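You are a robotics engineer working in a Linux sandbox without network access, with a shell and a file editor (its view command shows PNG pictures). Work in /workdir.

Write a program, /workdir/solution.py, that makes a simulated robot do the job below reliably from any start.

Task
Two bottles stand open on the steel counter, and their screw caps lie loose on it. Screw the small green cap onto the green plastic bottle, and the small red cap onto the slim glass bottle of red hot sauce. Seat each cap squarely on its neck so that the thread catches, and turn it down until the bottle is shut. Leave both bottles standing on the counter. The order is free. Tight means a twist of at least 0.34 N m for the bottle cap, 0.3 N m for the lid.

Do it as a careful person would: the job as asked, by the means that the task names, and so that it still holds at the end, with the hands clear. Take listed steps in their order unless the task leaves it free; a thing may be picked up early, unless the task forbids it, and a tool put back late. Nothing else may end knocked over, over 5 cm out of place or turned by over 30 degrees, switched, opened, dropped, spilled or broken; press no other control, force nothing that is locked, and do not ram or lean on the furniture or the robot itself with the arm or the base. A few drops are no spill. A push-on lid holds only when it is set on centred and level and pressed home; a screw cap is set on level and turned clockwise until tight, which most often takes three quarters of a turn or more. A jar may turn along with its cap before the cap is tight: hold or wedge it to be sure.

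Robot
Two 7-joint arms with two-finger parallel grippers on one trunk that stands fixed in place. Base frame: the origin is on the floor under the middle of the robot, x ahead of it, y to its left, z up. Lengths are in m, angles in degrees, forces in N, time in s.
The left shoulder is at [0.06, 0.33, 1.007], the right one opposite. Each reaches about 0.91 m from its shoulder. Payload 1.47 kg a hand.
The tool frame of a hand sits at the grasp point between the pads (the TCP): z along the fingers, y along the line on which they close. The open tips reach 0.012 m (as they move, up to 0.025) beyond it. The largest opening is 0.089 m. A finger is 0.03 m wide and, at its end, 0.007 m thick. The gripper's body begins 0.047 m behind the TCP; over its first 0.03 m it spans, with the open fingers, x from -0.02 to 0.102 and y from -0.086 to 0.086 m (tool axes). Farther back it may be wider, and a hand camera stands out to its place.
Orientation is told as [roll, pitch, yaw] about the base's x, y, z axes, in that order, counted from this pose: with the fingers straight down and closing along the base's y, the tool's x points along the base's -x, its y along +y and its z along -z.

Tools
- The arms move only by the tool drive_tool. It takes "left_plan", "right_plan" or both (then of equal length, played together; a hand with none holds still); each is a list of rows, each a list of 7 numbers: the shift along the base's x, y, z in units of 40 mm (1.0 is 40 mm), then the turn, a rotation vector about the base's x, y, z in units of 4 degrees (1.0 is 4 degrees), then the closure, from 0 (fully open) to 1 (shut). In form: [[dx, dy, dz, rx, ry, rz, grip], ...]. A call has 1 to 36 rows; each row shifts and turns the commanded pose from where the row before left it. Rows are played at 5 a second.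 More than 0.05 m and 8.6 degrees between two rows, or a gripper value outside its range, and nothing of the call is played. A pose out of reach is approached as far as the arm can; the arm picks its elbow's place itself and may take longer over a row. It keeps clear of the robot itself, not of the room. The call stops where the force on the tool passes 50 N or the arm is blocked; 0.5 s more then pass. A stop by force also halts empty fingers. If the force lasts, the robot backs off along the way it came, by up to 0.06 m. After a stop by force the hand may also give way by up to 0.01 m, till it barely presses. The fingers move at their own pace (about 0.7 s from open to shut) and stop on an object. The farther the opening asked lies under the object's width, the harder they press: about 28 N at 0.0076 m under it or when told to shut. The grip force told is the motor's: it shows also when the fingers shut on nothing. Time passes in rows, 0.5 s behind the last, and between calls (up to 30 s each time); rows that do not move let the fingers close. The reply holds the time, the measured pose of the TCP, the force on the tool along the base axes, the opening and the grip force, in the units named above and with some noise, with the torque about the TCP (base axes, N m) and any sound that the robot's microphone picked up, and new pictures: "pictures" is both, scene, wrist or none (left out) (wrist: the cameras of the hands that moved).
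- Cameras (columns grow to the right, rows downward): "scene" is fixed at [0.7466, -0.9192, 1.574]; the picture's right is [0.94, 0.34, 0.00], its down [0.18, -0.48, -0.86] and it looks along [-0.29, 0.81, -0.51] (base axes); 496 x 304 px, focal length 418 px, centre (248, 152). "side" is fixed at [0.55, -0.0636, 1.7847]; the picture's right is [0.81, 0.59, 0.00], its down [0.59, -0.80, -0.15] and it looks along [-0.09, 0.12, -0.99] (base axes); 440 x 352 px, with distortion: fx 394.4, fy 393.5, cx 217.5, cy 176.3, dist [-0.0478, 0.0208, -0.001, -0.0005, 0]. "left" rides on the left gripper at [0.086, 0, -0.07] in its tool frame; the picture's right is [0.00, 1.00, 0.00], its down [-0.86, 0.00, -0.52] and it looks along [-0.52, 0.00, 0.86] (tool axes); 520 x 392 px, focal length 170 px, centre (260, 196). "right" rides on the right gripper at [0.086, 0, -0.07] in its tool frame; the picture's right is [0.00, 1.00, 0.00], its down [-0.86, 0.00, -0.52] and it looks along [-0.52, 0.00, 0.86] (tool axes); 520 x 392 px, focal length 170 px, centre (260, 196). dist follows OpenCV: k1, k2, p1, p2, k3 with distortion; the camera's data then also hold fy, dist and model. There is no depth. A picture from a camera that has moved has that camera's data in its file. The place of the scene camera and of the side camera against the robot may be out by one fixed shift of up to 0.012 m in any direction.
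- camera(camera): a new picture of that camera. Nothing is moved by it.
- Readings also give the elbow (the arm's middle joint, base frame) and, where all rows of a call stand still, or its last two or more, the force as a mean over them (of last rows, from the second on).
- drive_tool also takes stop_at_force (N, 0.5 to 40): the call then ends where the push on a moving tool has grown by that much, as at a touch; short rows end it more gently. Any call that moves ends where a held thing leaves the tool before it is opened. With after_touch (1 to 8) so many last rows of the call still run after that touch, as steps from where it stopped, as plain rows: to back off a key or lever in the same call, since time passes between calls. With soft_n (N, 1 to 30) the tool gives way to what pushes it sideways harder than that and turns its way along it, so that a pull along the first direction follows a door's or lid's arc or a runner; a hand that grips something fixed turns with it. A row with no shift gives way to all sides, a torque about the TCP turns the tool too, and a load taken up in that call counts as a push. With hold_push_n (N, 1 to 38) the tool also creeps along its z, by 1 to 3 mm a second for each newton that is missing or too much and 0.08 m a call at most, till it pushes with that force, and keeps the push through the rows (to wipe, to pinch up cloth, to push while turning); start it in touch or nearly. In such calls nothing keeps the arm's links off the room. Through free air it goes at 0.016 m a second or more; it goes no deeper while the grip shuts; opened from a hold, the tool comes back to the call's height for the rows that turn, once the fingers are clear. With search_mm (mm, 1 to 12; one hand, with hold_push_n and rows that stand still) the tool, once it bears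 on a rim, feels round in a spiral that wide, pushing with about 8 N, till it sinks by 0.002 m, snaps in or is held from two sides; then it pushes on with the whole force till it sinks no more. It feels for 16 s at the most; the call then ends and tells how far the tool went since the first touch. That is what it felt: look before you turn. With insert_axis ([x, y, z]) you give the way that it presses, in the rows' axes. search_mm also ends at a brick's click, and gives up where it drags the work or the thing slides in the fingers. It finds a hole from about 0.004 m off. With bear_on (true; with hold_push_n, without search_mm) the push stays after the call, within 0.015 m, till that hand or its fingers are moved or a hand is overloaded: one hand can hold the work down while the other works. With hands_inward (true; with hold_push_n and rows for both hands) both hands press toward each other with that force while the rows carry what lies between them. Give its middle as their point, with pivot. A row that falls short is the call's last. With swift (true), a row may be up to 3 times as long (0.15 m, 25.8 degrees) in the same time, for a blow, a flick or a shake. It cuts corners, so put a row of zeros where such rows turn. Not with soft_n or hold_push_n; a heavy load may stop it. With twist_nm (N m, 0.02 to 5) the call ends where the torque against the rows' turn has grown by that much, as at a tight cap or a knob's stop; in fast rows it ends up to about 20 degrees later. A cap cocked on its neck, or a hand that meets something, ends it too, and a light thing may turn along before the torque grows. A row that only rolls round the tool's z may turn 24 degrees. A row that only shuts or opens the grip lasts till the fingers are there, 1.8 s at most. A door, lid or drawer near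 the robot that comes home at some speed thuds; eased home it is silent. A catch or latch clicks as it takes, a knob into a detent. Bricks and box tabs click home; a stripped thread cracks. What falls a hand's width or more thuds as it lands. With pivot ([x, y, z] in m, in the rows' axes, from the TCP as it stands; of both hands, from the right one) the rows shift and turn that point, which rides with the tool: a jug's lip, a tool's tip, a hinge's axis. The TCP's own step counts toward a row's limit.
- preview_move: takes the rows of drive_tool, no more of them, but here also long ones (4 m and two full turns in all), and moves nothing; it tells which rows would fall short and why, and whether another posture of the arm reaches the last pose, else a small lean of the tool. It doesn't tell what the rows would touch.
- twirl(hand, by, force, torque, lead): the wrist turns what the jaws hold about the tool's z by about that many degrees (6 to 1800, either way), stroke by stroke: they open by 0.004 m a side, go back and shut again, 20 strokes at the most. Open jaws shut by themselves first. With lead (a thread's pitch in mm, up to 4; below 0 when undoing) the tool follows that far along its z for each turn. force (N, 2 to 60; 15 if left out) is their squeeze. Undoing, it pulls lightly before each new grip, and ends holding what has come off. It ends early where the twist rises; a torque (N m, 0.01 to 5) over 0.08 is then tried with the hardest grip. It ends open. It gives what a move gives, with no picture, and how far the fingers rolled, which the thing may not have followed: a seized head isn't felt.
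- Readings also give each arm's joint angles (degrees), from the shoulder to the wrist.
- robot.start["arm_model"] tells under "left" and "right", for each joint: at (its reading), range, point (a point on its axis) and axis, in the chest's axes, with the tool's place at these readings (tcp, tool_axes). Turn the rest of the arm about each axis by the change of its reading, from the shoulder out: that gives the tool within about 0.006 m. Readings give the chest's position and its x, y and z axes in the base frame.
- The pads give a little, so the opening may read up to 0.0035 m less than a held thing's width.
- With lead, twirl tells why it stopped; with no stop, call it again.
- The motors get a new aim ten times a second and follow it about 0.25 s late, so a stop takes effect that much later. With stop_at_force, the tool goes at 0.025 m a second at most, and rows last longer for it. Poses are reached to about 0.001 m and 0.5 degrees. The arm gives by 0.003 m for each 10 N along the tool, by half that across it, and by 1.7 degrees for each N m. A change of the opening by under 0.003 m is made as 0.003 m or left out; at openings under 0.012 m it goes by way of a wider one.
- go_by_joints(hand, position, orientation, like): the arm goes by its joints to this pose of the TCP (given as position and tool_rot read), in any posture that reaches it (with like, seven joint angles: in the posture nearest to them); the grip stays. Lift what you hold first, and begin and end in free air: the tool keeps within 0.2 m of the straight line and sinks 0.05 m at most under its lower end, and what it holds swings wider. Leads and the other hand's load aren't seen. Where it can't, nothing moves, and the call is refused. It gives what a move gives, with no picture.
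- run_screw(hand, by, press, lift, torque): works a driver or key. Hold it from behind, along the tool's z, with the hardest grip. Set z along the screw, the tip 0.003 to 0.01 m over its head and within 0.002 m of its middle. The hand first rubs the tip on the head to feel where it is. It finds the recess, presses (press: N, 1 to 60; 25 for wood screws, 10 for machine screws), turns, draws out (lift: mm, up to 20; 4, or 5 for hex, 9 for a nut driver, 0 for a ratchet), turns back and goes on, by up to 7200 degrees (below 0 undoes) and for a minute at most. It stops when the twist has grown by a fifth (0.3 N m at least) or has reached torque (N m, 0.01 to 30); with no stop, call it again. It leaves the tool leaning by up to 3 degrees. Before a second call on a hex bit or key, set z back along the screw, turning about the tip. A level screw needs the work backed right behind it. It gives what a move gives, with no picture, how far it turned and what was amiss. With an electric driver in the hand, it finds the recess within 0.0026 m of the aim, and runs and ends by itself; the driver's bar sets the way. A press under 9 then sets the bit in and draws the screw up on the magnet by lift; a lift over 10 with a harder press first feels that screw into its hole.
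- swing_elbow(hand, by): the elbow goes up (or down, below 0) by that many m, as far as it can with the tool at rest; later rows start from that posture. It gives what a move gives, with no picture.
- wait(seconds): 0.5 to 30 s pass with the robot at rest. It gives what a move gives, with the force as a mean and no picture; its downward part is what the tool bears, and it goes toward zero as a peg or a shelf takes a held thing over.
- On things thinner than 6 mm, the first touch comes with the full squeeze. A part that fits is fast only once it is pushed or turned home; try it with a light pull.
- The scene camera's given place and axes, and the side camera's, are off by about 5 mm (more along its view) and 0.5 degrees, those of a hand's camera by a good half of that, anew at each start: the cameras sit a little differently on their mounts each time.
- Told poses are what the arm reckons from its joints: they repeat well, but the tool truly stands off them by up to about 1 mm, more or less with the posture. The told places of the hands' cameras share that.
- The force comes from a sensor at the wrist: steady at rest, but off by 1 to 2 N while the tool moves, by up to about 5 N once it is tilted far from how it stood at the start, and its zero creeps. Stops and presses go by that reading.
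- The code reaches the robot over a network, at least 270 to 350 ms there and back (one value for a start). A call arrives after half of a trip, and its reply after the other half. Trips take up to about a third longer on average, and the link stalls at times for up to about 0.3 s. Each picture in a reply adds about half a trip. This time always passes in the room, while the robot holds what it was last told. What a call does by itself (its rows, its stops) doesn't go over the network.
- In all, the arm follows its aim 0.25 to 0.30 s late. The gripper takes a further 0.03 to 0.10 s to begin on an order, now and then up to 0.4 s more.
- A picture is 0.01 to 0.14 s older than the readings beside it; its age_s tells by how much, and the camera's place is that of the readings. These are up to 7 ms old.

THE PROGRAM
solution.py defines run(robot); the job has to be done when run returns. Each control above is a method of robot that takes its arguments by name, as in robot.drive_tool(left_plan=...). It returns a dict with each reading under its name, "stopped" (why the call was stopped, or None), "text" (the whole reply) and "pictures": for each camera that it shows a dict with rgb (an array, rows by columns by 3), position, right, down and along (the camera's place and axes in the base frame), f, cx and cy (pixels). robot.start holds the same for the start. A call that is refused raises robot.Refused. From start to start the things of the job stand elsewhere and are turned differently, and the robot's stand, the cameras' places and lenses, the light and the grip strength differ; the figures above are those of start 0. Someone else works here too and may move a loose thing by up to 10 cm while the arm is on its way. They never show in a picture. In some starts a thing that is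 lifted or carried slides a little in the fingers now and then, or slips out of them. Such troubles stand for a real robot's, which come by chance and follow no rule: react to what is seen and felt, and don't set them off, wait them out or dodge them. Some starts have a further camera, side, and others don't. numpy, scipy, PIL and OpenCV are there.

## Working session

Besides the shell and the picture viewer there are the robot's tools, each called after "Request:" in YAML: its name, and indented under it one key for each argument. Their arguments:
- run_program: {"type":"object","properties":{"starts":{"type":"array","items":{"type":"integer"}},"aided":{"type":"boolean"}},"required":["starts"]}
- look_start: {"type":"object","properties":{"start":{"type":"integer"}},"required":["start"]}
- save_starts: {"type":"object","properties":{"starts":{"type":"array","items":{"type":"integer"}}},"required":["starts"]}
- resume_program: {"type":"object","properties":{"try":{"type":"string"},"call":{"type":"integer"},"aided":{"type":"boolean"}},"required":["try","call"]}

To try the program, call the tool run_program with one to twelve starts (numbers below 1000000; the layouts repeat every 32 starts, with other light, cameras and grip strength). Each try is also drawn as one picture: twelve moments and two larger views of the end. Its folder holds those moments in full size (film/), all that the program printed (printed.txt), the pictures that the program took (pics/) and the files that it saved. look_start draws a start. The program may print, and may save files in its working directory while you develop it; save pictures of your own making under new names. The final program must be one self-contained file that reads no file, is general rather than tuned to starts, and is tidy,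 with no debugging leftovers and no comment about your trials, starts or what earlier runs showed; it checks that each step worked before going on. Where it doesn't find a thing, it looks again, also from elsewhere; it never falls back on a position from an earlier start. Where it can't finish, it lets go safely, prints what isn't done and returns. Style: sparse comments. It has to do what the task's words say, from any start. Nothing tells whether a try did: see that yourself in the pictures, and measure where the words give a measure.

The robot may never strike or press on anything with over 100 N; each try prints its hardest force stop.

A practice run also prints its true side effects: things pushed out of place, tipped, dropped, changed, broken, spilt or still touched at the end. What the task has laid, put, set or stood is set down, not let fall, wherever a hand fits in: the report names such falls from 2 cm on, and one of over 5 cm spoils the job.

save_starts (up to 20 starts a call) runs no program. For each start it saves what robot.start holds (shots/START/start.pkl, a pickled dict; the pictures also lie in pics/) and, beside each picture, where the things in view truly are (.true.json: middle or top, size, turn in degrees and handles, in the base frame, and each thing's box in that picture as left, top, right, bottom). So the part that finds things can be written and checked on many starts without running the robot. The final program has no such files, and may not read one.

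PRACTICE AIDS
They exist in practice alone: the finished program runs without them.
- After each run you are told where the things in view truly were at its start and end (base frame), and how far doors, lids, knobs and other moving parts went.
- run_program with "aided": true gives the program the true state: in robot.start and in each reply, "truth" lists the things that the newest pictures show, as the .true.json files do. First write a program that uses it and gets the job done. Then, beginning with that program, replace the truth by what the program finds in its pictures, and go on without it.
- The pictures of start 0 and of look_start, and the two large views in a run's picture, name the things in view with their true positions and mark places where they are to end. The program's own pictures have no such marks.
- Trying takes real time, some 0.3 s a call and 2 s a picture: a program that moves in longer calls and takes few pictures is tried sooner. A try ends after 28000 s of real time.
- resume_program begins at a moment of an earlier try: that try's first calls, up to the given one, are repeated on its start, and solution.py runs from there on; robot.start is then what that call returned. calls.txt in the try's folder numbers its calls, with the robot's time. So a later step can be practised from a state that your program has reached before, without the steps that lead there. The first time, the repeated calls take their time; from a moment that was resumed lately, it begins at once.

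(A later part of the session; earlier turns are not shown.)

View /workdir/runs/019_start0/film.png

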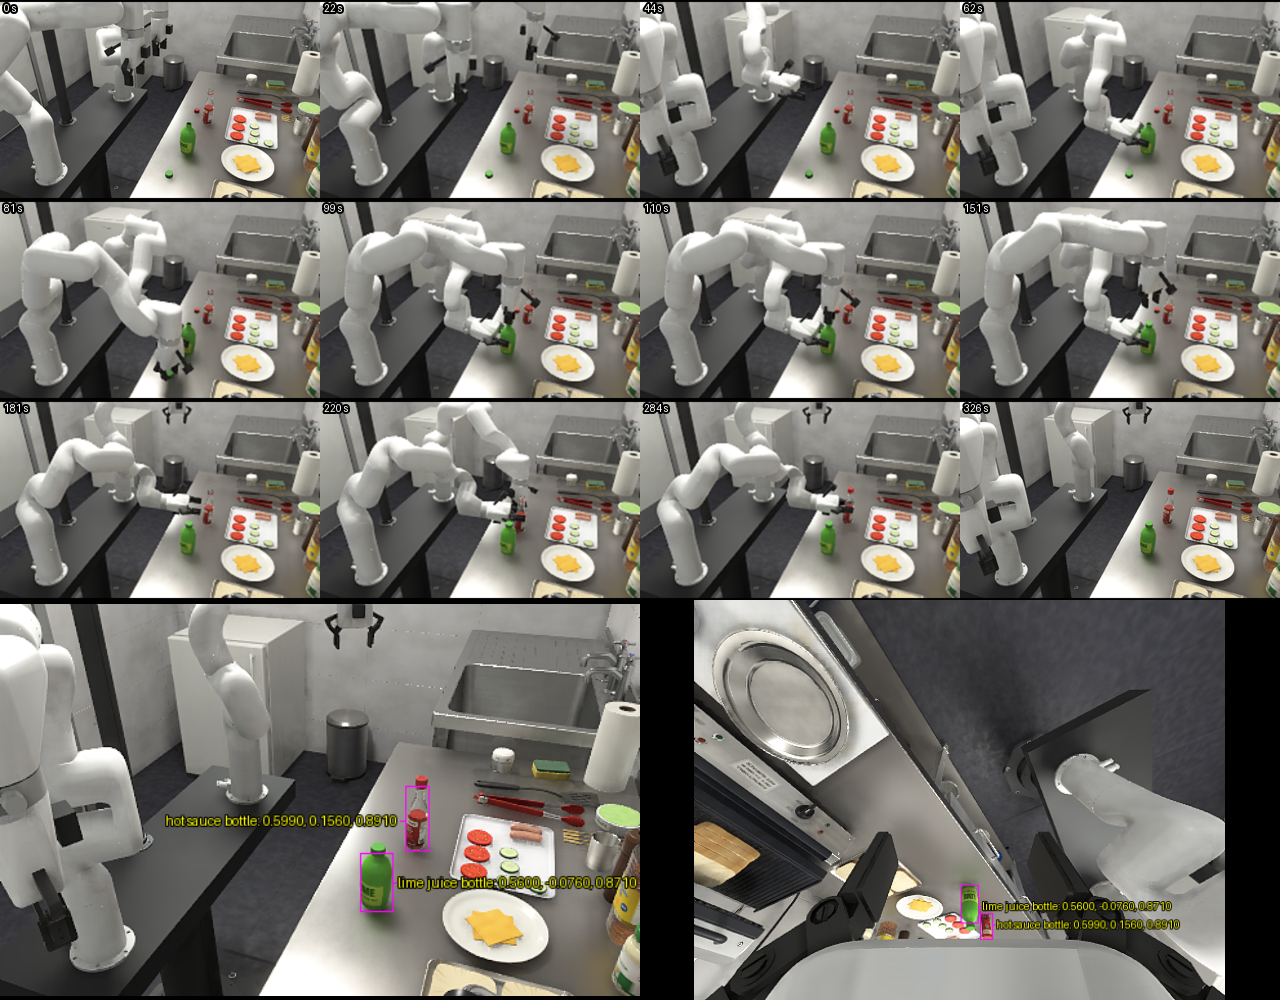

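Request:
run_program:
  starts: [1,2,3,4,5,6,7,8,9,10,11,12]
  aided: true

```text
start 1: the program ran to its end; ended at 384 s after 229 calls; force stops 0; side effects: none; picture: runs/020_start1/film.png
truly, at the start (base frame, m): lime juice bottle middle [0.559, 0.019, 0.871], turned -168.0 degrees; hot sauce bottle middle [0.477, 0.135, 0.891], turned -16.0 degrees; lid middle [0.53, 0.23, 0.809], turned 180.0 degrees; bottle cap middle [0.53, -0.23, 0.808], turned 180.0 degrees
truly, at the end (base frame, m): lime juice bottle middle [0.558, 0.018, 0.871], turned -161.0 degrees; hot sauce bottle middle [0.475, 0.11, 0.891], turned -15.0 degrees
truly, parts that move: right counter drawer slides from 0 (shut) to 380 (open) mm: 0 at the start, 0 to 0 on the way, 0 at the end; left counter drawer slides from 0 (shut) to 380 (open) mm: 0 at the start, 0 to 0 on the way, 0 at the end

start 2: the program ran to its end; ended at 340 s after 170 calls; force stops 0; side effects: none; picture: runs/020_start2/film.png
truly, at the start (base frame, m): lime juice bottle middle [0.5, -0.106, 0.871], turned -91.0 degrees; hot sauce bottle middle [0.472, 0.166, 0.891], turned -151.0 degrees; lid middle [0.53, 0.23, 0.809], turned 180.0 degrees; bottle cap middle [0.53, -0.23, 0.808], turned 180.0 degrees
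truly, at the end (base frame, m): lime juice bottle middle [0.498, -0.106, 0.871], turned -95.0 degrees; hot sauce bottle middle [0.471, 0.167, 0.891], turned -159.0 degrees
truly, parts that move: right counter drawer slides from 0 (shut) to 380 (open) mm: 0 at the start, 0 to 0 on the way, 0 at the end; left counter drawer slides from 0 (shut) to 380 (open) mm: 0 at the start, 0 to 0 on the way, 0 at the end

start 3: the program ran to its end; ended at 331 s after 162 calls; force stops 0; side effects: none; picture: runs/020_start3/film.png
truly, at the start (base frame, m): lime juice bottle middle [0.561, -0.007, 0.871], turned 9.0 degrees; hot sauce bottle middle [0.401, -0.089, 0.891], turned 86.0 degrees; lid middle [0.48, 0.23, 0.809], turned 180.0 degrees; bottle cap middle [0.48, -0.23, 0.808], turned 180.0 degrees
truly, at the end (base frame, m): lime juice bottle middle [0.561, -0.006, 0.871], turned 15.0 degrees; hot sauce bottle middle [0.4, -0.088, 0.891], turned 80.0 degrees
truly, parts that move: right counter drawer slides from 0 (shut) to 380 (open) mm: 0 at the start, 0 to 0 on the way, 0 at the end; left counter drawer slides from 0 (shut) to 380 (open) mm: 0 at the start, 0 to 0 on the way, 0 at the end

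start 4: the program ran to its end; ended at 400 s after 190 calls; force stops 0; side effects: none; picture: runs/020_start4/film.png
truly, at the start (base frame, m): lime juice bottle middle [0.589, 0.179, 0.871], turned -142.0 degrees; hot sauce bottle middle [0.481, 0.035, 0.891], turned 34.0 degrees; bottle cap middle [0.53, -0.18, 0.808], turned 180.0 degrees; slice of bread middle [0.761, -0.213, 0.81]; lid middle [0.53, 0.28, 0.809], turned 180.0 degrees; slice of cheese middle [0.8, -0.025, 0.811]; slice of cheese middle [0.8, -0.025, 0.808]; side plate middle [0.8, -0.025, 0.81], turned 180.0 degrees
truly, at the end (base frame, m): lime juice bottle middle [0.588, 0.18, 0.871], turned -151.0 degrees; hot sauce bottle middle [0.482, 0.01, 0.891], turned 30.0 degrees
truly, parts that move: right counter drawer slides from 0 (shut) to 380 (open) mm: 0 at the start, 0 to 0 on the way, 0 at the end; left counter drawer slides from 0 (shut) to 380 (open) mm: 0 at the start, 0 to 0 on the way, 0 at the end

start 5: the program ran to its end; ended at 2086 s after 1369 calls; force stops 0; side effects: none; picture: runs/020_start5/film.png
truly, at the start (base frame, m): lime juice bottle middle [0.533, -0.08, 0.871], turned -39.0 degrees; hot sauce bottle middle [0.631, 0.152, 0.891], turned 164.0 degrees; lid middle [0.53, 0.23, 0.809], turned 180.0 degrees; bottle cap middle [0.53, -0.23, 0.808], turned 180.0 degrees
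truly, at the end (base frame, m): lime juice bottle middle [0.533, -0.08, 0.871], turned -40.0 degrees; hot sauce bottle middle [0.549, 0.036, 0.891], turned -174.0 degrees
truly, parts that move: right counter drawer slides from 0 (shut) to 380 (open) mm: 0 at the start, 0 to 0 on the way, 0 at the end; left counter drawer slides from 0 (shut) to 380 (open) mm: 0 at the start, 0 to 0 on the way, 0 at the end
Looking again: the left hand fell short: stopped in row 5 (left hand): the held thing left the tool; the commanded pose is now the measured one.
Looking again: the red cap does not go over the neck.
Looking again: the red cap does not go over the neck.
Looking again: the red cap is not to be seen over the neck.
Looking again: the red cap does not go over the neck.
Looking again: the red cap does not go over the neck.
Looking again: the red cap does not go over the neck.
Looking again: the red cap does not go over the neck.
Looking again: the red cap does not go over the neck.
Looking again: the red cap does not go over the neck.
Not done: the red cap is not screwed on; the hot sauce bottle is not back in its place.

start 6: the program ran to its end; ended at 320 s after 152 calls; force stops 0; side effects: none; picture: runs/020_start6/film.png
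truly, at the start (base frame, m): lime juice bottle middle [0.567, -0.004, 0.871], turned -144.0 degrees; hot sauce bottle middle [0.421, -0.066, 0.891], turned 88.0 degrees; lid middle [0.48, 0.23, 0.809], turned 180.0 degrees; bottle cap middle [0.48, -0.23, 0.808], turned 180.0 degrees
truly, at the end (base frame, m): lime juice bottle middle [0.567, -0.002, 0.871], turned -137.0 degrees; hot sauce bottle middle [0.421, -0.065, 0.891], turned 95.0 degrees
truly, parts that move: right counter drawer slides from 0 (shut) to 380 (open) mm: 0 at the start, 0 to 0 on the way, 0 at the end; left counter drawer slides from 0 (shut) to 380 (open) mm: 0 at the start, 0 to 0 on the way, 0 at the end

start 7: the program ran to its end; ended at 612 s after 352 calls; force stops 0; side effects: none; picture: runs/020_start7/film.png
truly, at the start (base frame, m): lime juice bottle middle [0.512, -0.242, 0.871], turned 76.0 degrees; hot sauce bottle middle [0.564, -0.078, 0.891], turned -11.0 degrees; lid middle [0.58, 0.28, 0.809], turned 180.0 degrees; bottle cap middle [0.58, -0.18, 0.808], turned 180.0 degrees
truly, at the end (base frame, m): lime juice bottle middle [0.51, -0.242, 0.871], turned 82.0 degrees; hot sauce bottle middle [0.552, -0.082, 0.891], turned -18.0 degrees
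truly, parts that move: right counter drawer slides from 0 (shut) to 380 (open) mm: 0 at the start, 0 to 0 on the way, 0 at the end; left counter drawer slides from 0 (shut) to 380 (open) mm: 0 at the start, 0 to 0 on the way, 0 at the end; left press dial turns from 0 (shut) to 240 (open) degrees: 0 at the start, 0 to 0 on the way, 0 at the end
Looking again: the red cap does not go over the neck.

start 8: the program ran to its end; ended at 397 s after 196 calls; force stops 0; side effects: none; picture: runs/020_start8/film.png
truly, at the start (base frame, m): lime juice bottle middle [0.549, 0.029, 0.871], turned 174.0 degrees; hot sauce bottle middle [0.54, 0.117, 0.891], turned 15.0 degrees; lid middle [0.53, 0.23, 0.809], turned 180.0 degrees; bottle cap middle [0.53, -0.23, 0.808], turned 180.0 degrees
truly, at the end (base frame, m): lime juice bottle middle [0.551, 0.03, 0.871], turned 174.0 degrees; hot sauce bottle middle [0.539, 0.117, 0.891], turned 5.0 degrees
truly, parts that move: right counter drawer slides from 0 (shut) to 380 (open) mm: 0 at the start, 0 to 0 on the way, 0 at the end; left counter drawer slides from 0 (shut) to 380 (open) mm: 0 at the start, 0 to 0 on the way, 0 at the end

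start 9: the program ran to its end; ended at 289 s after 147 calls; force stops 0; side effects: none; picture: runs/020_start9/film.png
truly, at the start (base frame, m): lime juice bottle middle [0.574, -0.016, 0.871], turned 29.0 degrees; hot sauce bottle middle [0.472, 0.116, 0.891], turned 150.0 degrees; lid middle [0.53, 0.28, 0.809], turned 180.0 degrees; bottle cap middle [0.53, -0.18, 0.808], turned 180.0 degrees
truly, at the end (base frame, m): lime juice bottle middle [0.574, -0.016, 0.871], turned 26.0 degrees; hot sauce bottle middle [0.472, 0.117, 0.891], turned 150.0 degrees
truly, parts that move: right counter drawer slides from 0 (shut) to 380 (open) mm: 0 at the start, 0 to 0 on the way, 0 at the end; left counter drawer slides from 0 (shut) to 380 (open) mm: 0 at the start, 0 to 0 on the way, 0 at the end
Looking again: the left hand fell short: stopped in row 11 (left hand): the held thing left the tool; the commanded pose is now the measured one.
Not done: the red cap is not screwed on.

start 10: the program ran to its end; ended at 405 s after 222 calls; force stops 0; side effects: none; picture: runs/020_start10/film.png
truly, at the start (base frame, m): lime juice bottle middle [0.484, -0.21, 0.871], turned -78.0 degrees; hot sauce bottle middle [0.603, -0.028, 0.891], turned 134.0 degrees; lid middle [0.53, 0.18, 0.809], turned 180.0 degrees; bottle cap middle [0.53, -0.28, 0.808], turned 180.0 degrees
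truly, at the end (base frame, m): lime juice bottle middle [0.485, -0.21, 0.871], turned -81.0 degrees; hot sauce bottle middle [0.6, -0.026, 0.891], turned 122.0 degrees
truly, parts that move: right counter drawer slides from 0 (shut) to 380 (open) mm: 0 at the start, 0 to 0 on the way, 0 at the end; left counter drawer slides from 0 (shut) to 380 (open) mm: 0 at the start, 0 to 0 on the way, 0 at the end

start 11: the program ran to its end; ended at 387 s after 211 calls; force stops 0; side effects: none; picture: runs/020_start11/film.png
truly, at the start (base frame, m): lime juice bottle middle [0.678, -0.255, 0.871], turned -159.0 degrees; hot sauce bottle middle [0.587, -0.016, 0.891], turned 45.0 degrees; lid middle [0.58, 0.18, 0.809], turned -180.0 degrees
truly, at the end (base frame, m): lime juice bottle middle [0.679, -0.256, 0.871], turned -159.0 degrees; hot sauce bottle middle [0.587, -0.015, 0.891], turned 45.0 degrees
truly, parts that move: right counter drawer slides from 0 (shut) to 380 (open) mm: 0 at the start, 0 to 0 on the way, 0 at the end; left counter drawer slides from 0 (shut) to 380 (open) mm: 0 at the start, 0 to 0 on the way, 0 at the end

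start 12: the program ran to its end; ended at 314 s after 161 calls; force stops 0; side effects: none; picture: runs/020_start12/film.png
truly, at the start (base frame, m): lime juice bottle middle [0.474, 0.09, 0.871], turned -137.0 degrees; hot sauce bottle middle [0.465, 0.357, 0.891], turned -37.0 degrees; lid middle [0.53, 0.28, 0.809], turned 180.0 degrees; bottle cap middle [0.53, -0.18, 0.808], turned 180.0 degrees
truly, at the end (base frame, m): lime juice bottle middle [0.474, 0.091, 0.871], turned -136.0 degrees; hot sauce bottle middle [0.466, 0.358, 0.891], turned -40.0 degrees; lid middle [0.466, 0.358, 0.978], turned -71.0 degrees
truly, parts that move: right counter drawer slides from 0 (shut) to 380 (open) mm: 0 at the start, 0 to 0 on the way, 0 at the end; left counter drawer slides from 0 (shut) to 380 (open) mm: 0 at the start, 0 to 0 on the way, 0 at the end; dial turns from 0 (shut) to 355 (open) degrees: 0 at the start, 0 to 0 on the way, 0 at the end
```

```bash
cd /workdir && for k in 1 2 3 4 6 7 8 9 10 11 12; do echo "== $k"; grep -E "step|lower|twirl the|twirl No|search\]|sound|Looking|stop\].*drive" runs/020_start$k/dev.txt | grep -v "\[stop\].*twirl" | cut -c1-150; done
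```

```text
== 1
  step 14 green cap left 20.0 [0. 0. 0.] lift 0.0 True
   lower 40 right 37.0 went 29.9 True
   lower 62 right 16.9 went 3.3 True
   lower 85 right 17.0 went 12.8 True
   twirl the twist at the wrist rose to the torque asked for 244.0 [ 0.     -0.     -0.0002]
  step 100 red cap right 0.0 [ 0.    -0.025  0.   ] lift 0.004 True
   lower 117 right 8.0 went 4.9 True
   lower 134 left 37.0 went 30.7 True
   lower 156 left 16.9 went 0.5 True
   lower 163 left 18.8 went 2.0 True
   lower 170 left 19.3 went 2.4 True
   lower 177 left 18.2 went 1.6 True
   lower 187 left 18.2 went 3.2 True
   lower 200 left 17.9 went 12.8 True
   twirl the twist at the wrist rose to the torque asked for 258.0 [0. 0. 0.]
== 2
  step 14 green cap left 0.0 [0. 0. 0.] lift 0.0 True
   lower 40 right 37.0 went 29.9 True
   lower 59 right 17.6 went 13.6 True
   twirl the twist at the wrist rose to the torque asked for 249.0 [-0.      0.0012 -0.0007]
  step 74 red cap right 5.0 [ 0.   -0.05  0.  ] lift 0.004 True
   lower 91 right 8.0 went 4.2 True
   lower 108 left 37.0 went 29.0 True
   lower 124 left 17.4 went 1.7 True
   lower 137 left 18.2 went 14.3 True
   twirl the twist at the wrist rose to the torque asked for 258.0 [0. 0. 0.]
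   lower 151 right 8.0 went 4.3 True
== 3
  step 14 red cap right -55.0 [0. 0. 0.] lift 0.0 True
   lower 40 left 37.0 went 30.0 True
   lower 50 left 7.0 went 7.2 False
   lower 69 left 18.5 went 2.3 True
   lower 79 left 18.1 went 13.2 True
   twirl the twist at the wrist rose to the torque asked for 263.0 [-0.0003 -0.0002 -0.0002]
  step 94 green cap left -85.0 [0. 0. 0.] lift 0.0 True
   lower 120 right 37.0 went 29.4 True
   lower 133 right 15.9 went 12.4 True
   twirl the twist at the wrist rose to the torque asked for 247.0 [-0.0014 -0.0001 -0.0003]
== 4
  step 14 red cap right -15.0 [0. 0. 0.] lift 0.0 True
   lower 40 left 37.0 went 29.4 True
   lower 50 left 7.0 went 6.9 False
   lower 59 left 18.0 went 3.0 True
   lower 72 left 19.1 went 15.8 True
   twirl the twist at the wrist rose to the torque asked for 258.0 [ 0.0001  0.0002 -0.0004]
  step 87 red cap right -15.0 [ 0.    -0.025  0.   ] lift 0.004 False
   lower 105 right 8.0 went 5.1 True
  step 110 green cap left -75.0 [-0.1  -0.05  0.  ] lift 0.004 True
   lower 127 left 8.0 went 4.0 True
   lower 144 right 37.0 went 29.5 True
   lower 157 right 16.9 went 13.0 True
   twirl the twist at the wrist rose to the torque asked for 262.0 [-0.0006 -0.0002 -0.0002]
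   lower 171 left 8.0 went 3.9 True
== 6
  step 14 red cap right -40.0 [0. 0. 0.] lift 0.0 True
   lower 40 left 37.0 went 29.5 True
   lower 69 left 18.5 went 14.5 True
   twirl the twist at the wrist rose to the torque asked for 248.0 [-0.0005 -0.0006 -0.0004]
  step 84 green cap left -85.0 [0. 0. 0.] lift 0.0 True
   lower 110 right 37.0 went 29.6 True
   lower 123 right 16.5 went 12.6 True
   twirl the twist at the wrist rose to the torque asked for 246.0 [-0.0017 -0.0001 -0.0004]
== 7
  step 14 red cap right -25.0 [-0.05  0.    0.  ] lift 0.004 True
   lower 31 right 8.0 went 0.1 True
   lower 48 left 37.0 went 28.9 True
   lower 58 left 7.0 went 7.2 False
   lower 77 left 18.5 went 11.1 True
   lower 78 left 7.4 went 0.0 True
   lower 91 left 17.9 went 0.1 True
   lower 107 left 17.8 went 0.0 True
   lower 123 left 18.8 went 12.0 True
   lower 124 left 6.8 went 0.0 True
   lower 134 left 19.5 went 1.1 True
   lower 144 left 18.0 went 0.0 True
   lower 157 left 18.7 went 12.2 True
   lower 158 left 6.5 went 0.0 True
   lower 163 left 24.0 went 5.7 True
Looking again: the red cap does not go over the neck.
  step 185 red cap right -30.0 [0. 0. 0.] lift 0.0 True
   lower 211 left 37.0 went 29.7 True
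   lower 224 left 19.3 went 4.0 True
   lower 234 left 18.2 went 14.8 True
   twirl the twist at the wrist rose to the torque asked for 243.0 [ 0.      0.     -0.0006]
  step 249 green cap left -20.0 [ 0.   -0.05  0.  ] lift 0.004 True
   lower 266 left 8.0 went 4.6 True
   lower 283 right 37.0 went 28.9 True
   lower 296 right 16.9 went 13.3 True
   twirl the twist at the wrist rose to the torque asked for 260.0 [ 0.0003  0.0009 -0.0009]
   lower 311 left 8.0 went 2.4 True
  step 316 red cap left 5.0 [ 0.0504 -0.0014  0.    ] lift 0.004 False
   lower 333 left 8.0 went 0.1 True
== 8
  step 14 green cap left 45.0 [0. 0. 0.] lift 0.0 True
   lower 40 right 37.0 went 29.3 True
   lower 53 right 17.1 went 12.9 True
   twirl the twist at the wrist rose to the torque asked for 247.0 [ 0.  0. -0.]
  step 68 green cap right 85.0 [ 0.    -0.175  0.   ] lift 0.004 False
   lower 85 right 8.0 went 4.0 True
  step 90 red cap right 20.0 [0. 0. 0.] lift 0.0 True
   lower 116 left 37.0 went 28.8 True
   lower 126 left 7.0 went 7.1 False
   lower 145 left 18.5 went 13.4 True
   twirl the twist at the wrist rose to the torque asked for 251.0 [-0.0004  0.001   0.0001]
  step 160 green cap left 10.0 [0.0003 0.1755 0.    ] lift 0.004 False
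   lower 177 left 8.0 went 4.1 True
== 9
  step 14 red cap right 0.0 [0. 0. 0.] lift 0.0 True
   lower 40 left 37.0 went 29.8 True
   [stop] call 45 t 84.7 drive_tool stopped in row 11 (left hand): the held thing left the tool; the commanded pose is now the measured one
Looking again: the left hand fell short: stopped in row 11 (left hand): the held thing left the tool; the commanded pose is now the measured one.
  step 67 green cap left 0.0 [0. 0. 0.] lift 0.0 True
   lower 93 right 37.0 went 29.8 True
   lower 118 right 17.2 went 13.5 True
   twirl the twist at the wrist rose to the torque asked for 260.0 [-0.     -0.     -0.0002]
== 10
  step 14 red cap right -15.0 [-0.05  0.    0.  ] lift 0.004 True
   lower 31 right 8.0 went 5.2 True
   lower 48 left 37.0 went 29.4 True
   lower 77 left 18.5 went 1.6 True
   lower 84 left 18.2 went 0.9 True
   lower 91 left 17.9 went 0.8 True
   lower 98 left 19.0 went 1.6 True
   lower 105 left 18.9 went 1.6 True
   lower 112 left 18.9 went 1.5 True
   lower 122 left 19.1 went 1.6 True
   [stop] call 123 t 188.4 drive_tool stopped in row 3 (left hand): it sank and bears again, or is held from two sides; the commanded pose is now the 
   [search] time_s: 188.4
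   twirl the twist at the wrist rose to the torque asked for 242.0 [0.0003 0.001  0.0009]
   lower 137 right 8.0 went 4.4 True
  step 142 green cap left -15.0 [0.   0.05 0.  ] lift 0.004 True
   lower 159 left 8.0 went 4.8 True
   lower 176 right 37.0 went 30.2 True
   lower 189 right 17.0 went 12.7 True
   twirl the twist at the wrist rose to the torque asked for 239.0 [0.     0.     0.0006]
   lower 203 left 8.0 went 4.7 True
== 11
  step 14 red cap right 75.0 [0.   0.05 0.  ] lift 0.004 True
   lower 31 right 8.0 went 4.1 True
   lower 48 left 37.0 went 30.0 True
   lower 61 left 18.8 went 4.1 True
   lower 74 left 19.1 went 4.6 True
   lower 97 left 18.5 went 3.6 True
   lower 104 left 18.9 went 4.3 True
   lower 111 left 18.9 went 15.5 True
   twirl the twist at the wrist rose to the torque asked for 232.0 [ 0.0001 -0.     -0.0006]
   lower 125 right 8.0 went 4.2 True
  step 130 green cap left -30.0 [-0.1  0.1  0. ] lift 0.004 True
   lower 148 left 8.0 went 4.4 True
   lower 165 right 37.0 went 29.4 True
   lower 178 right 16.7 went 13.2 True
   twirl the twist at the wrist rose to the torque asked for 240.0 [-0.0001 -0.0001 -0.0006]
   lower 192 left 8.0 went 3.9 True
== 12
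  step 14 green cap left 45.0 [0. 0. 0.] lift 0.0 True
   lower 40 right 37.0 went 29.4 True
   lower 53 right 15.9 went 12.2 True
   twirl the twist at the wrist rose to the torque asked for 264.0 [ 0.0003 -0.0003 -0.0003]
  step 68 red cap right 35.0 [0.   0.05 0.  ] lift 0.004 True
   lower 86 right 8.0 went 3.1 True
   lower 103 left 37.0 went 29.1 True
   lower 113 left 7.0 went 7.4 False
   lower 128 left 18.3 went 14.5 True
   twirl the twist at the wrist rose to the torque asked for 257.0 [ 0.      0.     -0.0004]
   lower 142 right 8.0 went 5.1 True
```

```bash
cd /workdir && head -110 runs/020_start5/dev.txt | cut -c1-260
```

```text
   view 3 call 12 search green bottle q 0.64 [-2.8  1.   0.5]
   view 3 call 12 search hot sauce bottle q 0.05 [-0.9 -0.5  0.5]
   view 3 call 12 search green cap q 0.62 [-1.  -0.2  0.1]
   view 3 call 12 search red cap q 0.01 [-0.4 -0.5  0.1]
  step 14 green cap left 0.0 [0. 0. 0.] lift 0.0 True
   view 4 call 17 locate green bottle q 0.71 [ 0.3  0.2 -3.1]
   view 5 call 20 locate green bottle q 0.69 [ 0.3  1.1 -2.4]
   view 6 call 23 locate green bottle q 0.69 [ 0.3  1.3 -2.4]
   view 7 call 26 locate green bottle q 0.68 [ 0.4  1.5 -0.9]
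   view 8 call 30 locate_rim green bottle q 0.53 [0.8 1.9 0.3]
   view 9 call 35 locate green cap q 0.67 [-0.9  0.7 -0.1]
   view 10 call 38 locate green cap q 0.70 [-0.5  0.6 -0.1]
   lower 40 right 37.0 went 29.0 True
   view 11 call 42 locate green cap q 0.65 [-0.2  0.4 -0.1]
   view 12 call 49 locate_cap green cap q 0.61 [-0.3  2.2  0.1]
   view 13 call 52 locate_cap green cap q 0.63 [-0.   1.8  0.4]
   lower 53 right 16.6 went 12.7 True
   [stop] call 56 t 127.3 twirl the twist at the wrist rose to the torque asked for
   view 14 call 60 locate_cap green cap q 0.57 [-0.   1.7  0.4]
   twirl the twist at the wrist rose to the torque asked for 259.0 [ 0.      0.0003 -0.0004]
  step 68 red cap right 10.0 [-0.025 -0.075  0.   ] lift 0.004 True
   view 15 call 71 locate hot sauce bottle q 0.44 [ 0.5 -0.5 -0.5]
   view 16 call 74 locate hot sauce bottle q 0.64 [ 0.5 -0.5  0.5]
   view 17 call 77 locate hot sauce bottle q 0.55 [ 0.5 -0.4  0.1]
   view 18 call 80 locate hot sauce bottle q 0.46 [ 0.4  0.2 -1.2]
   lower 85 right 8.0 went 0.0 True
   view 19 call 88 locate hot sauce bottle q 0.50 [ 0.5 -0.3 -0.2]
   view 20 call 92 locate_rim hot sauce bottle q 0.83 [ 0.4 -0.5  0. ]
   view 21 call 97 locate red cap q 0.80 [-1.9 -0.  -0.1]
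   view 22 call 100 locate red cap q 0.77 [-0.6  1.  -0.2]
   lower 102 left 37.0 went 29.3 True
   view 23 call 104 locate red cap q 0.74 [-0.6  1.  -0.1]
   [stop] call 107 t 208.2 drive_tool stopped in row 5 (left hand): the held thing left the tool; the commanded pose is now the measured one
Looking again: the left hand fell short: stopped in row 5 (left hand): the held thing left the tool; the commanded pose is now the measured one.
   view 27 call 127 search green bottle q 0.61 [-3.2  0.9  0.5]
   view 27 call 127 search hot sauce bottle q 0.06 [-1.7  0.6  0.5]
   view 27 call 127 search red cap q 0.02 [-0.8  0.1  0.1]
  step 129 red cap right 5.0 [-0.025 -0.025  0.   ] lift 0.004 True
   view 28 call 132 locate hot sauce bottle q 0.51 [ 0.4 -0.5 -1.8]
   view 29 call 135 locate hot sauce bottle q 0.68 [ 0.5 -0.4  0.3]
   view 30 call 138 locate hot sauce bottle q 0.55 [ 0.5  0.1 -0.6]
   view 31 call 141 locate hot sauce bottle q 0.50 [ 0.4  0.  -1.1]
   lower 147 right 8.0 went 0.1 True
   view 32 call 150 locate hot sauce bottle q 0.50 [ 0.5 -0.3 -0.8]
   view 33 call 154 locate_rim hot sauce bottle q 0.84 [-0.  -0.3  0.4]
   view 34 call 159 locate red cap q 0.73 [-3.3 -0.6 -0.2]
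   view 35 call 162 locate red cap q 0.70 [-2.4  0.3 -0.1]
   lower 164 left 37.0 went 29.4 True
   view 36 call 166 locate red cap q 0.66 [-2.6  0.7 -0.1]
   view 37 call 173 locate_cap red cap q 0.66 [-0.3  0.3 -2.5]
   view 38 call 176 locate_cap red cap q 0.51 [ 1.1  0.3 -2. ]
   lower 177 left 20.1 went 3.2 True
   view 39 call 180 locate_cap red cap q 0.56 [-0.1  0.4 -1.9]
   view 40 call 183 locate_cap red cap q 0.49 [ 0.1  1.9 -2.4]
   view 41 call 186 locate_cap red cap q 0.56 [ 0.7 -0.4 -2.5]
   view 42 call 189 locate_cap red cap q 0.48 [ 1.1  1.9 -2.6]
   view 43 call 192 locate_cap red cap q 0.52 [ 0.7  0.4 -1.7]
   view 44 call 195 locate_cap red cap q 0.53 [ 1.   0.1 -2.6]
   lower 196 left 19.1 went 2.4 True
   view 45 call 199 locate_cap red cap q 0.53 [ 0.6  0.2 -1.7]
   view 46 call 202 locate_cap red cap q 0.42 [ 0.3 -3.6 -1.8]
   view 47 call 205 locate_cap red cap q 0.50 [-0.2  0.7 -2.5]
   view 48 call 208 locate_cap red cap q 0.49 [ 1.   0.3 -2.2]
   lower 209 left 19.0 went 2.3 True
   view 49 call 212 locate_cap red cap q 0.55 [ 0.6  0.3 -2.2]
   view 50 call 215 locate_cap red cap q 0.53 [ 0.5 -0.1 -2.3]
   view 51 call 218 locate_cap red cap q 0.54 [ 0.6  0.1 -1.9]
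   lower 219 left 18.6 went 2.1 True
   view 52 call 222 locate_cap red cap q 0.55 [ 0.4  0.2 -2.5]
   view 53 call 225 locate_cap red cap q 0.54 [ 0.2 -0.  -1.6]
   view 54 call 228 locate_cap red cap q 0.52 [ 0.2  0.6 -2.6]
   view 55 call 231 locate_cap red cap q 0.48 [-0.1 -0.3 -1.7]
   view 56 call 234 locate_cap red cap q 0.54 [ 0.2  0.4 -2.4]
   lower 235 left 19.2 went 2.7 True
   view 57 call 238 locate_cap red cap q 0.50 [ 0.4  0.6 -2.4]
   view 58 call 241 locate_cap red cap q 0.52 [ 0.2 -0.  -2.1]
   lower 242 left 18.2 went 1.8 True
   view 59 call 245 locate_cap red cap q 0.52 [ 0.3 -0.1 -2.5]
   view 60 call 248 locate_cap red cap q 0.54 [ 0.7  0.6 -2.8]
   lower 249 left 17.8 went 1.6 True
   [search] time_s: 417.3
left_position: [0.589, 0.0513, 1.0075]
left_tool_rot: [-0.2, 0.8, -174.9]
left_wrist_force: [4.5, 4.3, 5.8]
left_mean force: [0.01, 0.14, 6.05]
left_torque: [0.12, -0.12, -0.06]
left_grip_width: 0.0272
left_grip_force: 26.7
left_joint angles: [20.8, 24.6, 9.6, 78.2, -4.7, 77.0, 35.7]
l
   lower 256 left 24.0 went 17.3 True
Looking again: the red cap does not go over the neck.
   view 64 call 276 search green bottle q 0.62 [-2.9  0.9  0.5]
   view 64 call 276 search hot sauce bottle q 0.06 [-0.3  0.2  0.5]
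   view 64 call 276 search red cap q 0.02 [-0.4 -0.2  0.1]
  step 278 red cap right -10.0 [-0.05  -0.025  0.   ] lift 0.004 True
   view 65 call 281 locate hot sauce bottle q 0.59 [ 0.5  0.4 -0.2]
   view 66 call 284 locate hot sauce bottle q 0.63 [ 0.5 -0.1  0.4]
   view 67 call 287 locate hot sauce bottle q 0.57 [0.5 0.4 0.8]
   view 68 call 290 locate hot sauce bottle q 0.50 [ 0.5 -0.1 -0.2]
   lower 296 right 8.0 went 4.5 True
   view 69 call 299 locate hot sauce bottle q 0.51 [ 0.4 -0.  -1.3]
   view 70 call 303 locate_rim hot sauce bottle q 0.84 [ 0.1 -0.1 -0.8]
   view 71 call 308 locate red cap q 0.75 [-3.8 -0.1 -0.2]
   view 72 call 311 locate red cap q 0.68 [-2.4  0.6 -0.1]
   lower 313 left 37.0 went 29.6 True
   view 73 call 315 locate red cap q 0.64 [-3.   1.1 -0.1]
   view 74 call 322 locate_cap red cap q 0.65 [-0.4 -0.1 -2.7]
   view 75 call 325 locate_cap red cap q 0.55 [ 1.2 -0.2 -2.1]
   view 76 call 328 locate_cap red cap q 0.58 [ 0.9 -0.2 -2.3]
```

View /workdir/runs/020_start9/film.png

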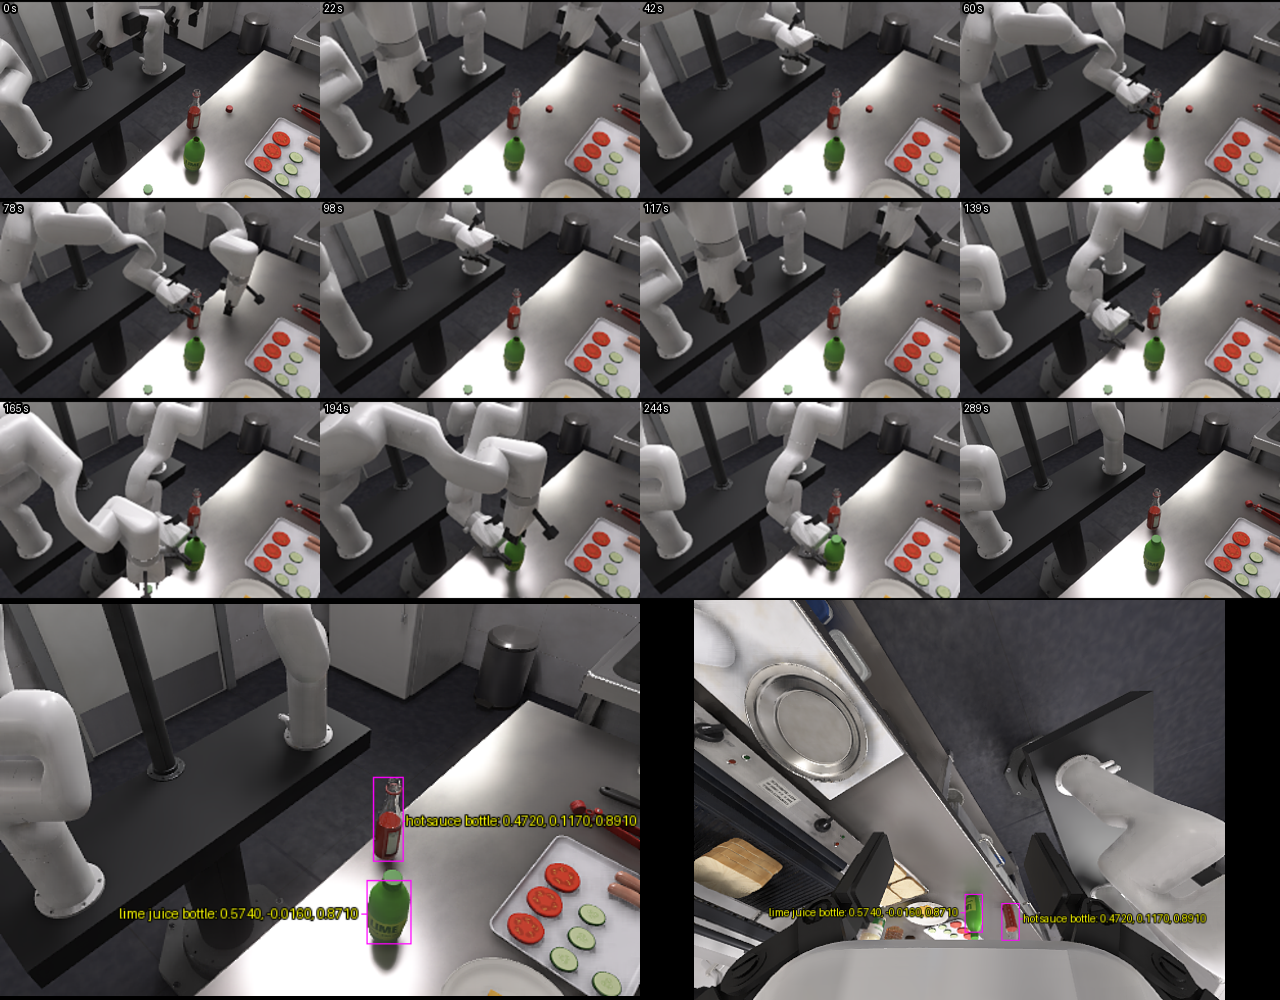

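```bash
cd /workdir && cat runs/020_start9/dev.txt | cut -c1-200 | sed -n '14,30p;48,70p'
```

```text
   view 11 call 42 locate red cap q 0.68 [ 0.3  0.3 -0.2]
   [stop] call 45 t 84.7 drive_tool stopped in row 11 (left hand): the held thing left the tool; the commanded pose is now the measured one
Looking again: the left hand fell short: stopped in row 11 (left hand): the held thing left the tool; the commanded pose is now the measured one.
   view 15 call 65 search green bottle q 0.68 [-0.7 -1.   0.5]
   view 15 call 65 search hot sauce bottle q 0.02 [-0.6  0.5  0.5]
   view 15 call 65 search green cap q 0.69 [ 0.5 -0.6  0.1]
   view 15 call 65 search red cap q 0.06 [ 1.5  4.6 -4.8]
  step 67 green cap left 0.0 [0. 0. 0.] lift 0.0 True
   view 16 call 70 locate green bottle q 0.72 [0.6 0.4 1.1]
   view 17 call 73 locate green bottle q 0.70 [ 0.6 -0.2  0.9]
   view 18 call 76 locate green bottle q 0.70 [ 0.5 -0.2 -0.7]
   view 19 call 79 locate green bottle q 0.64 [ 0.5 -0.2 -0.7]
   view 20 call 83 locate_rim green bottle q 0.50 [ 0.2 -0.5 -0.7]
   view 21 call 88 locate green cap q 0.56 [-1.5  1.3 -0.1]
   view 22 call 91 locate green cap q 0.59 [ 0.6  0.6 -0.1]
   lower 93 right 37.0 went 29.8 True
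   view 23 call 95 locate green cap q 0.66 [ 0.1  0.3 -0.1]
```

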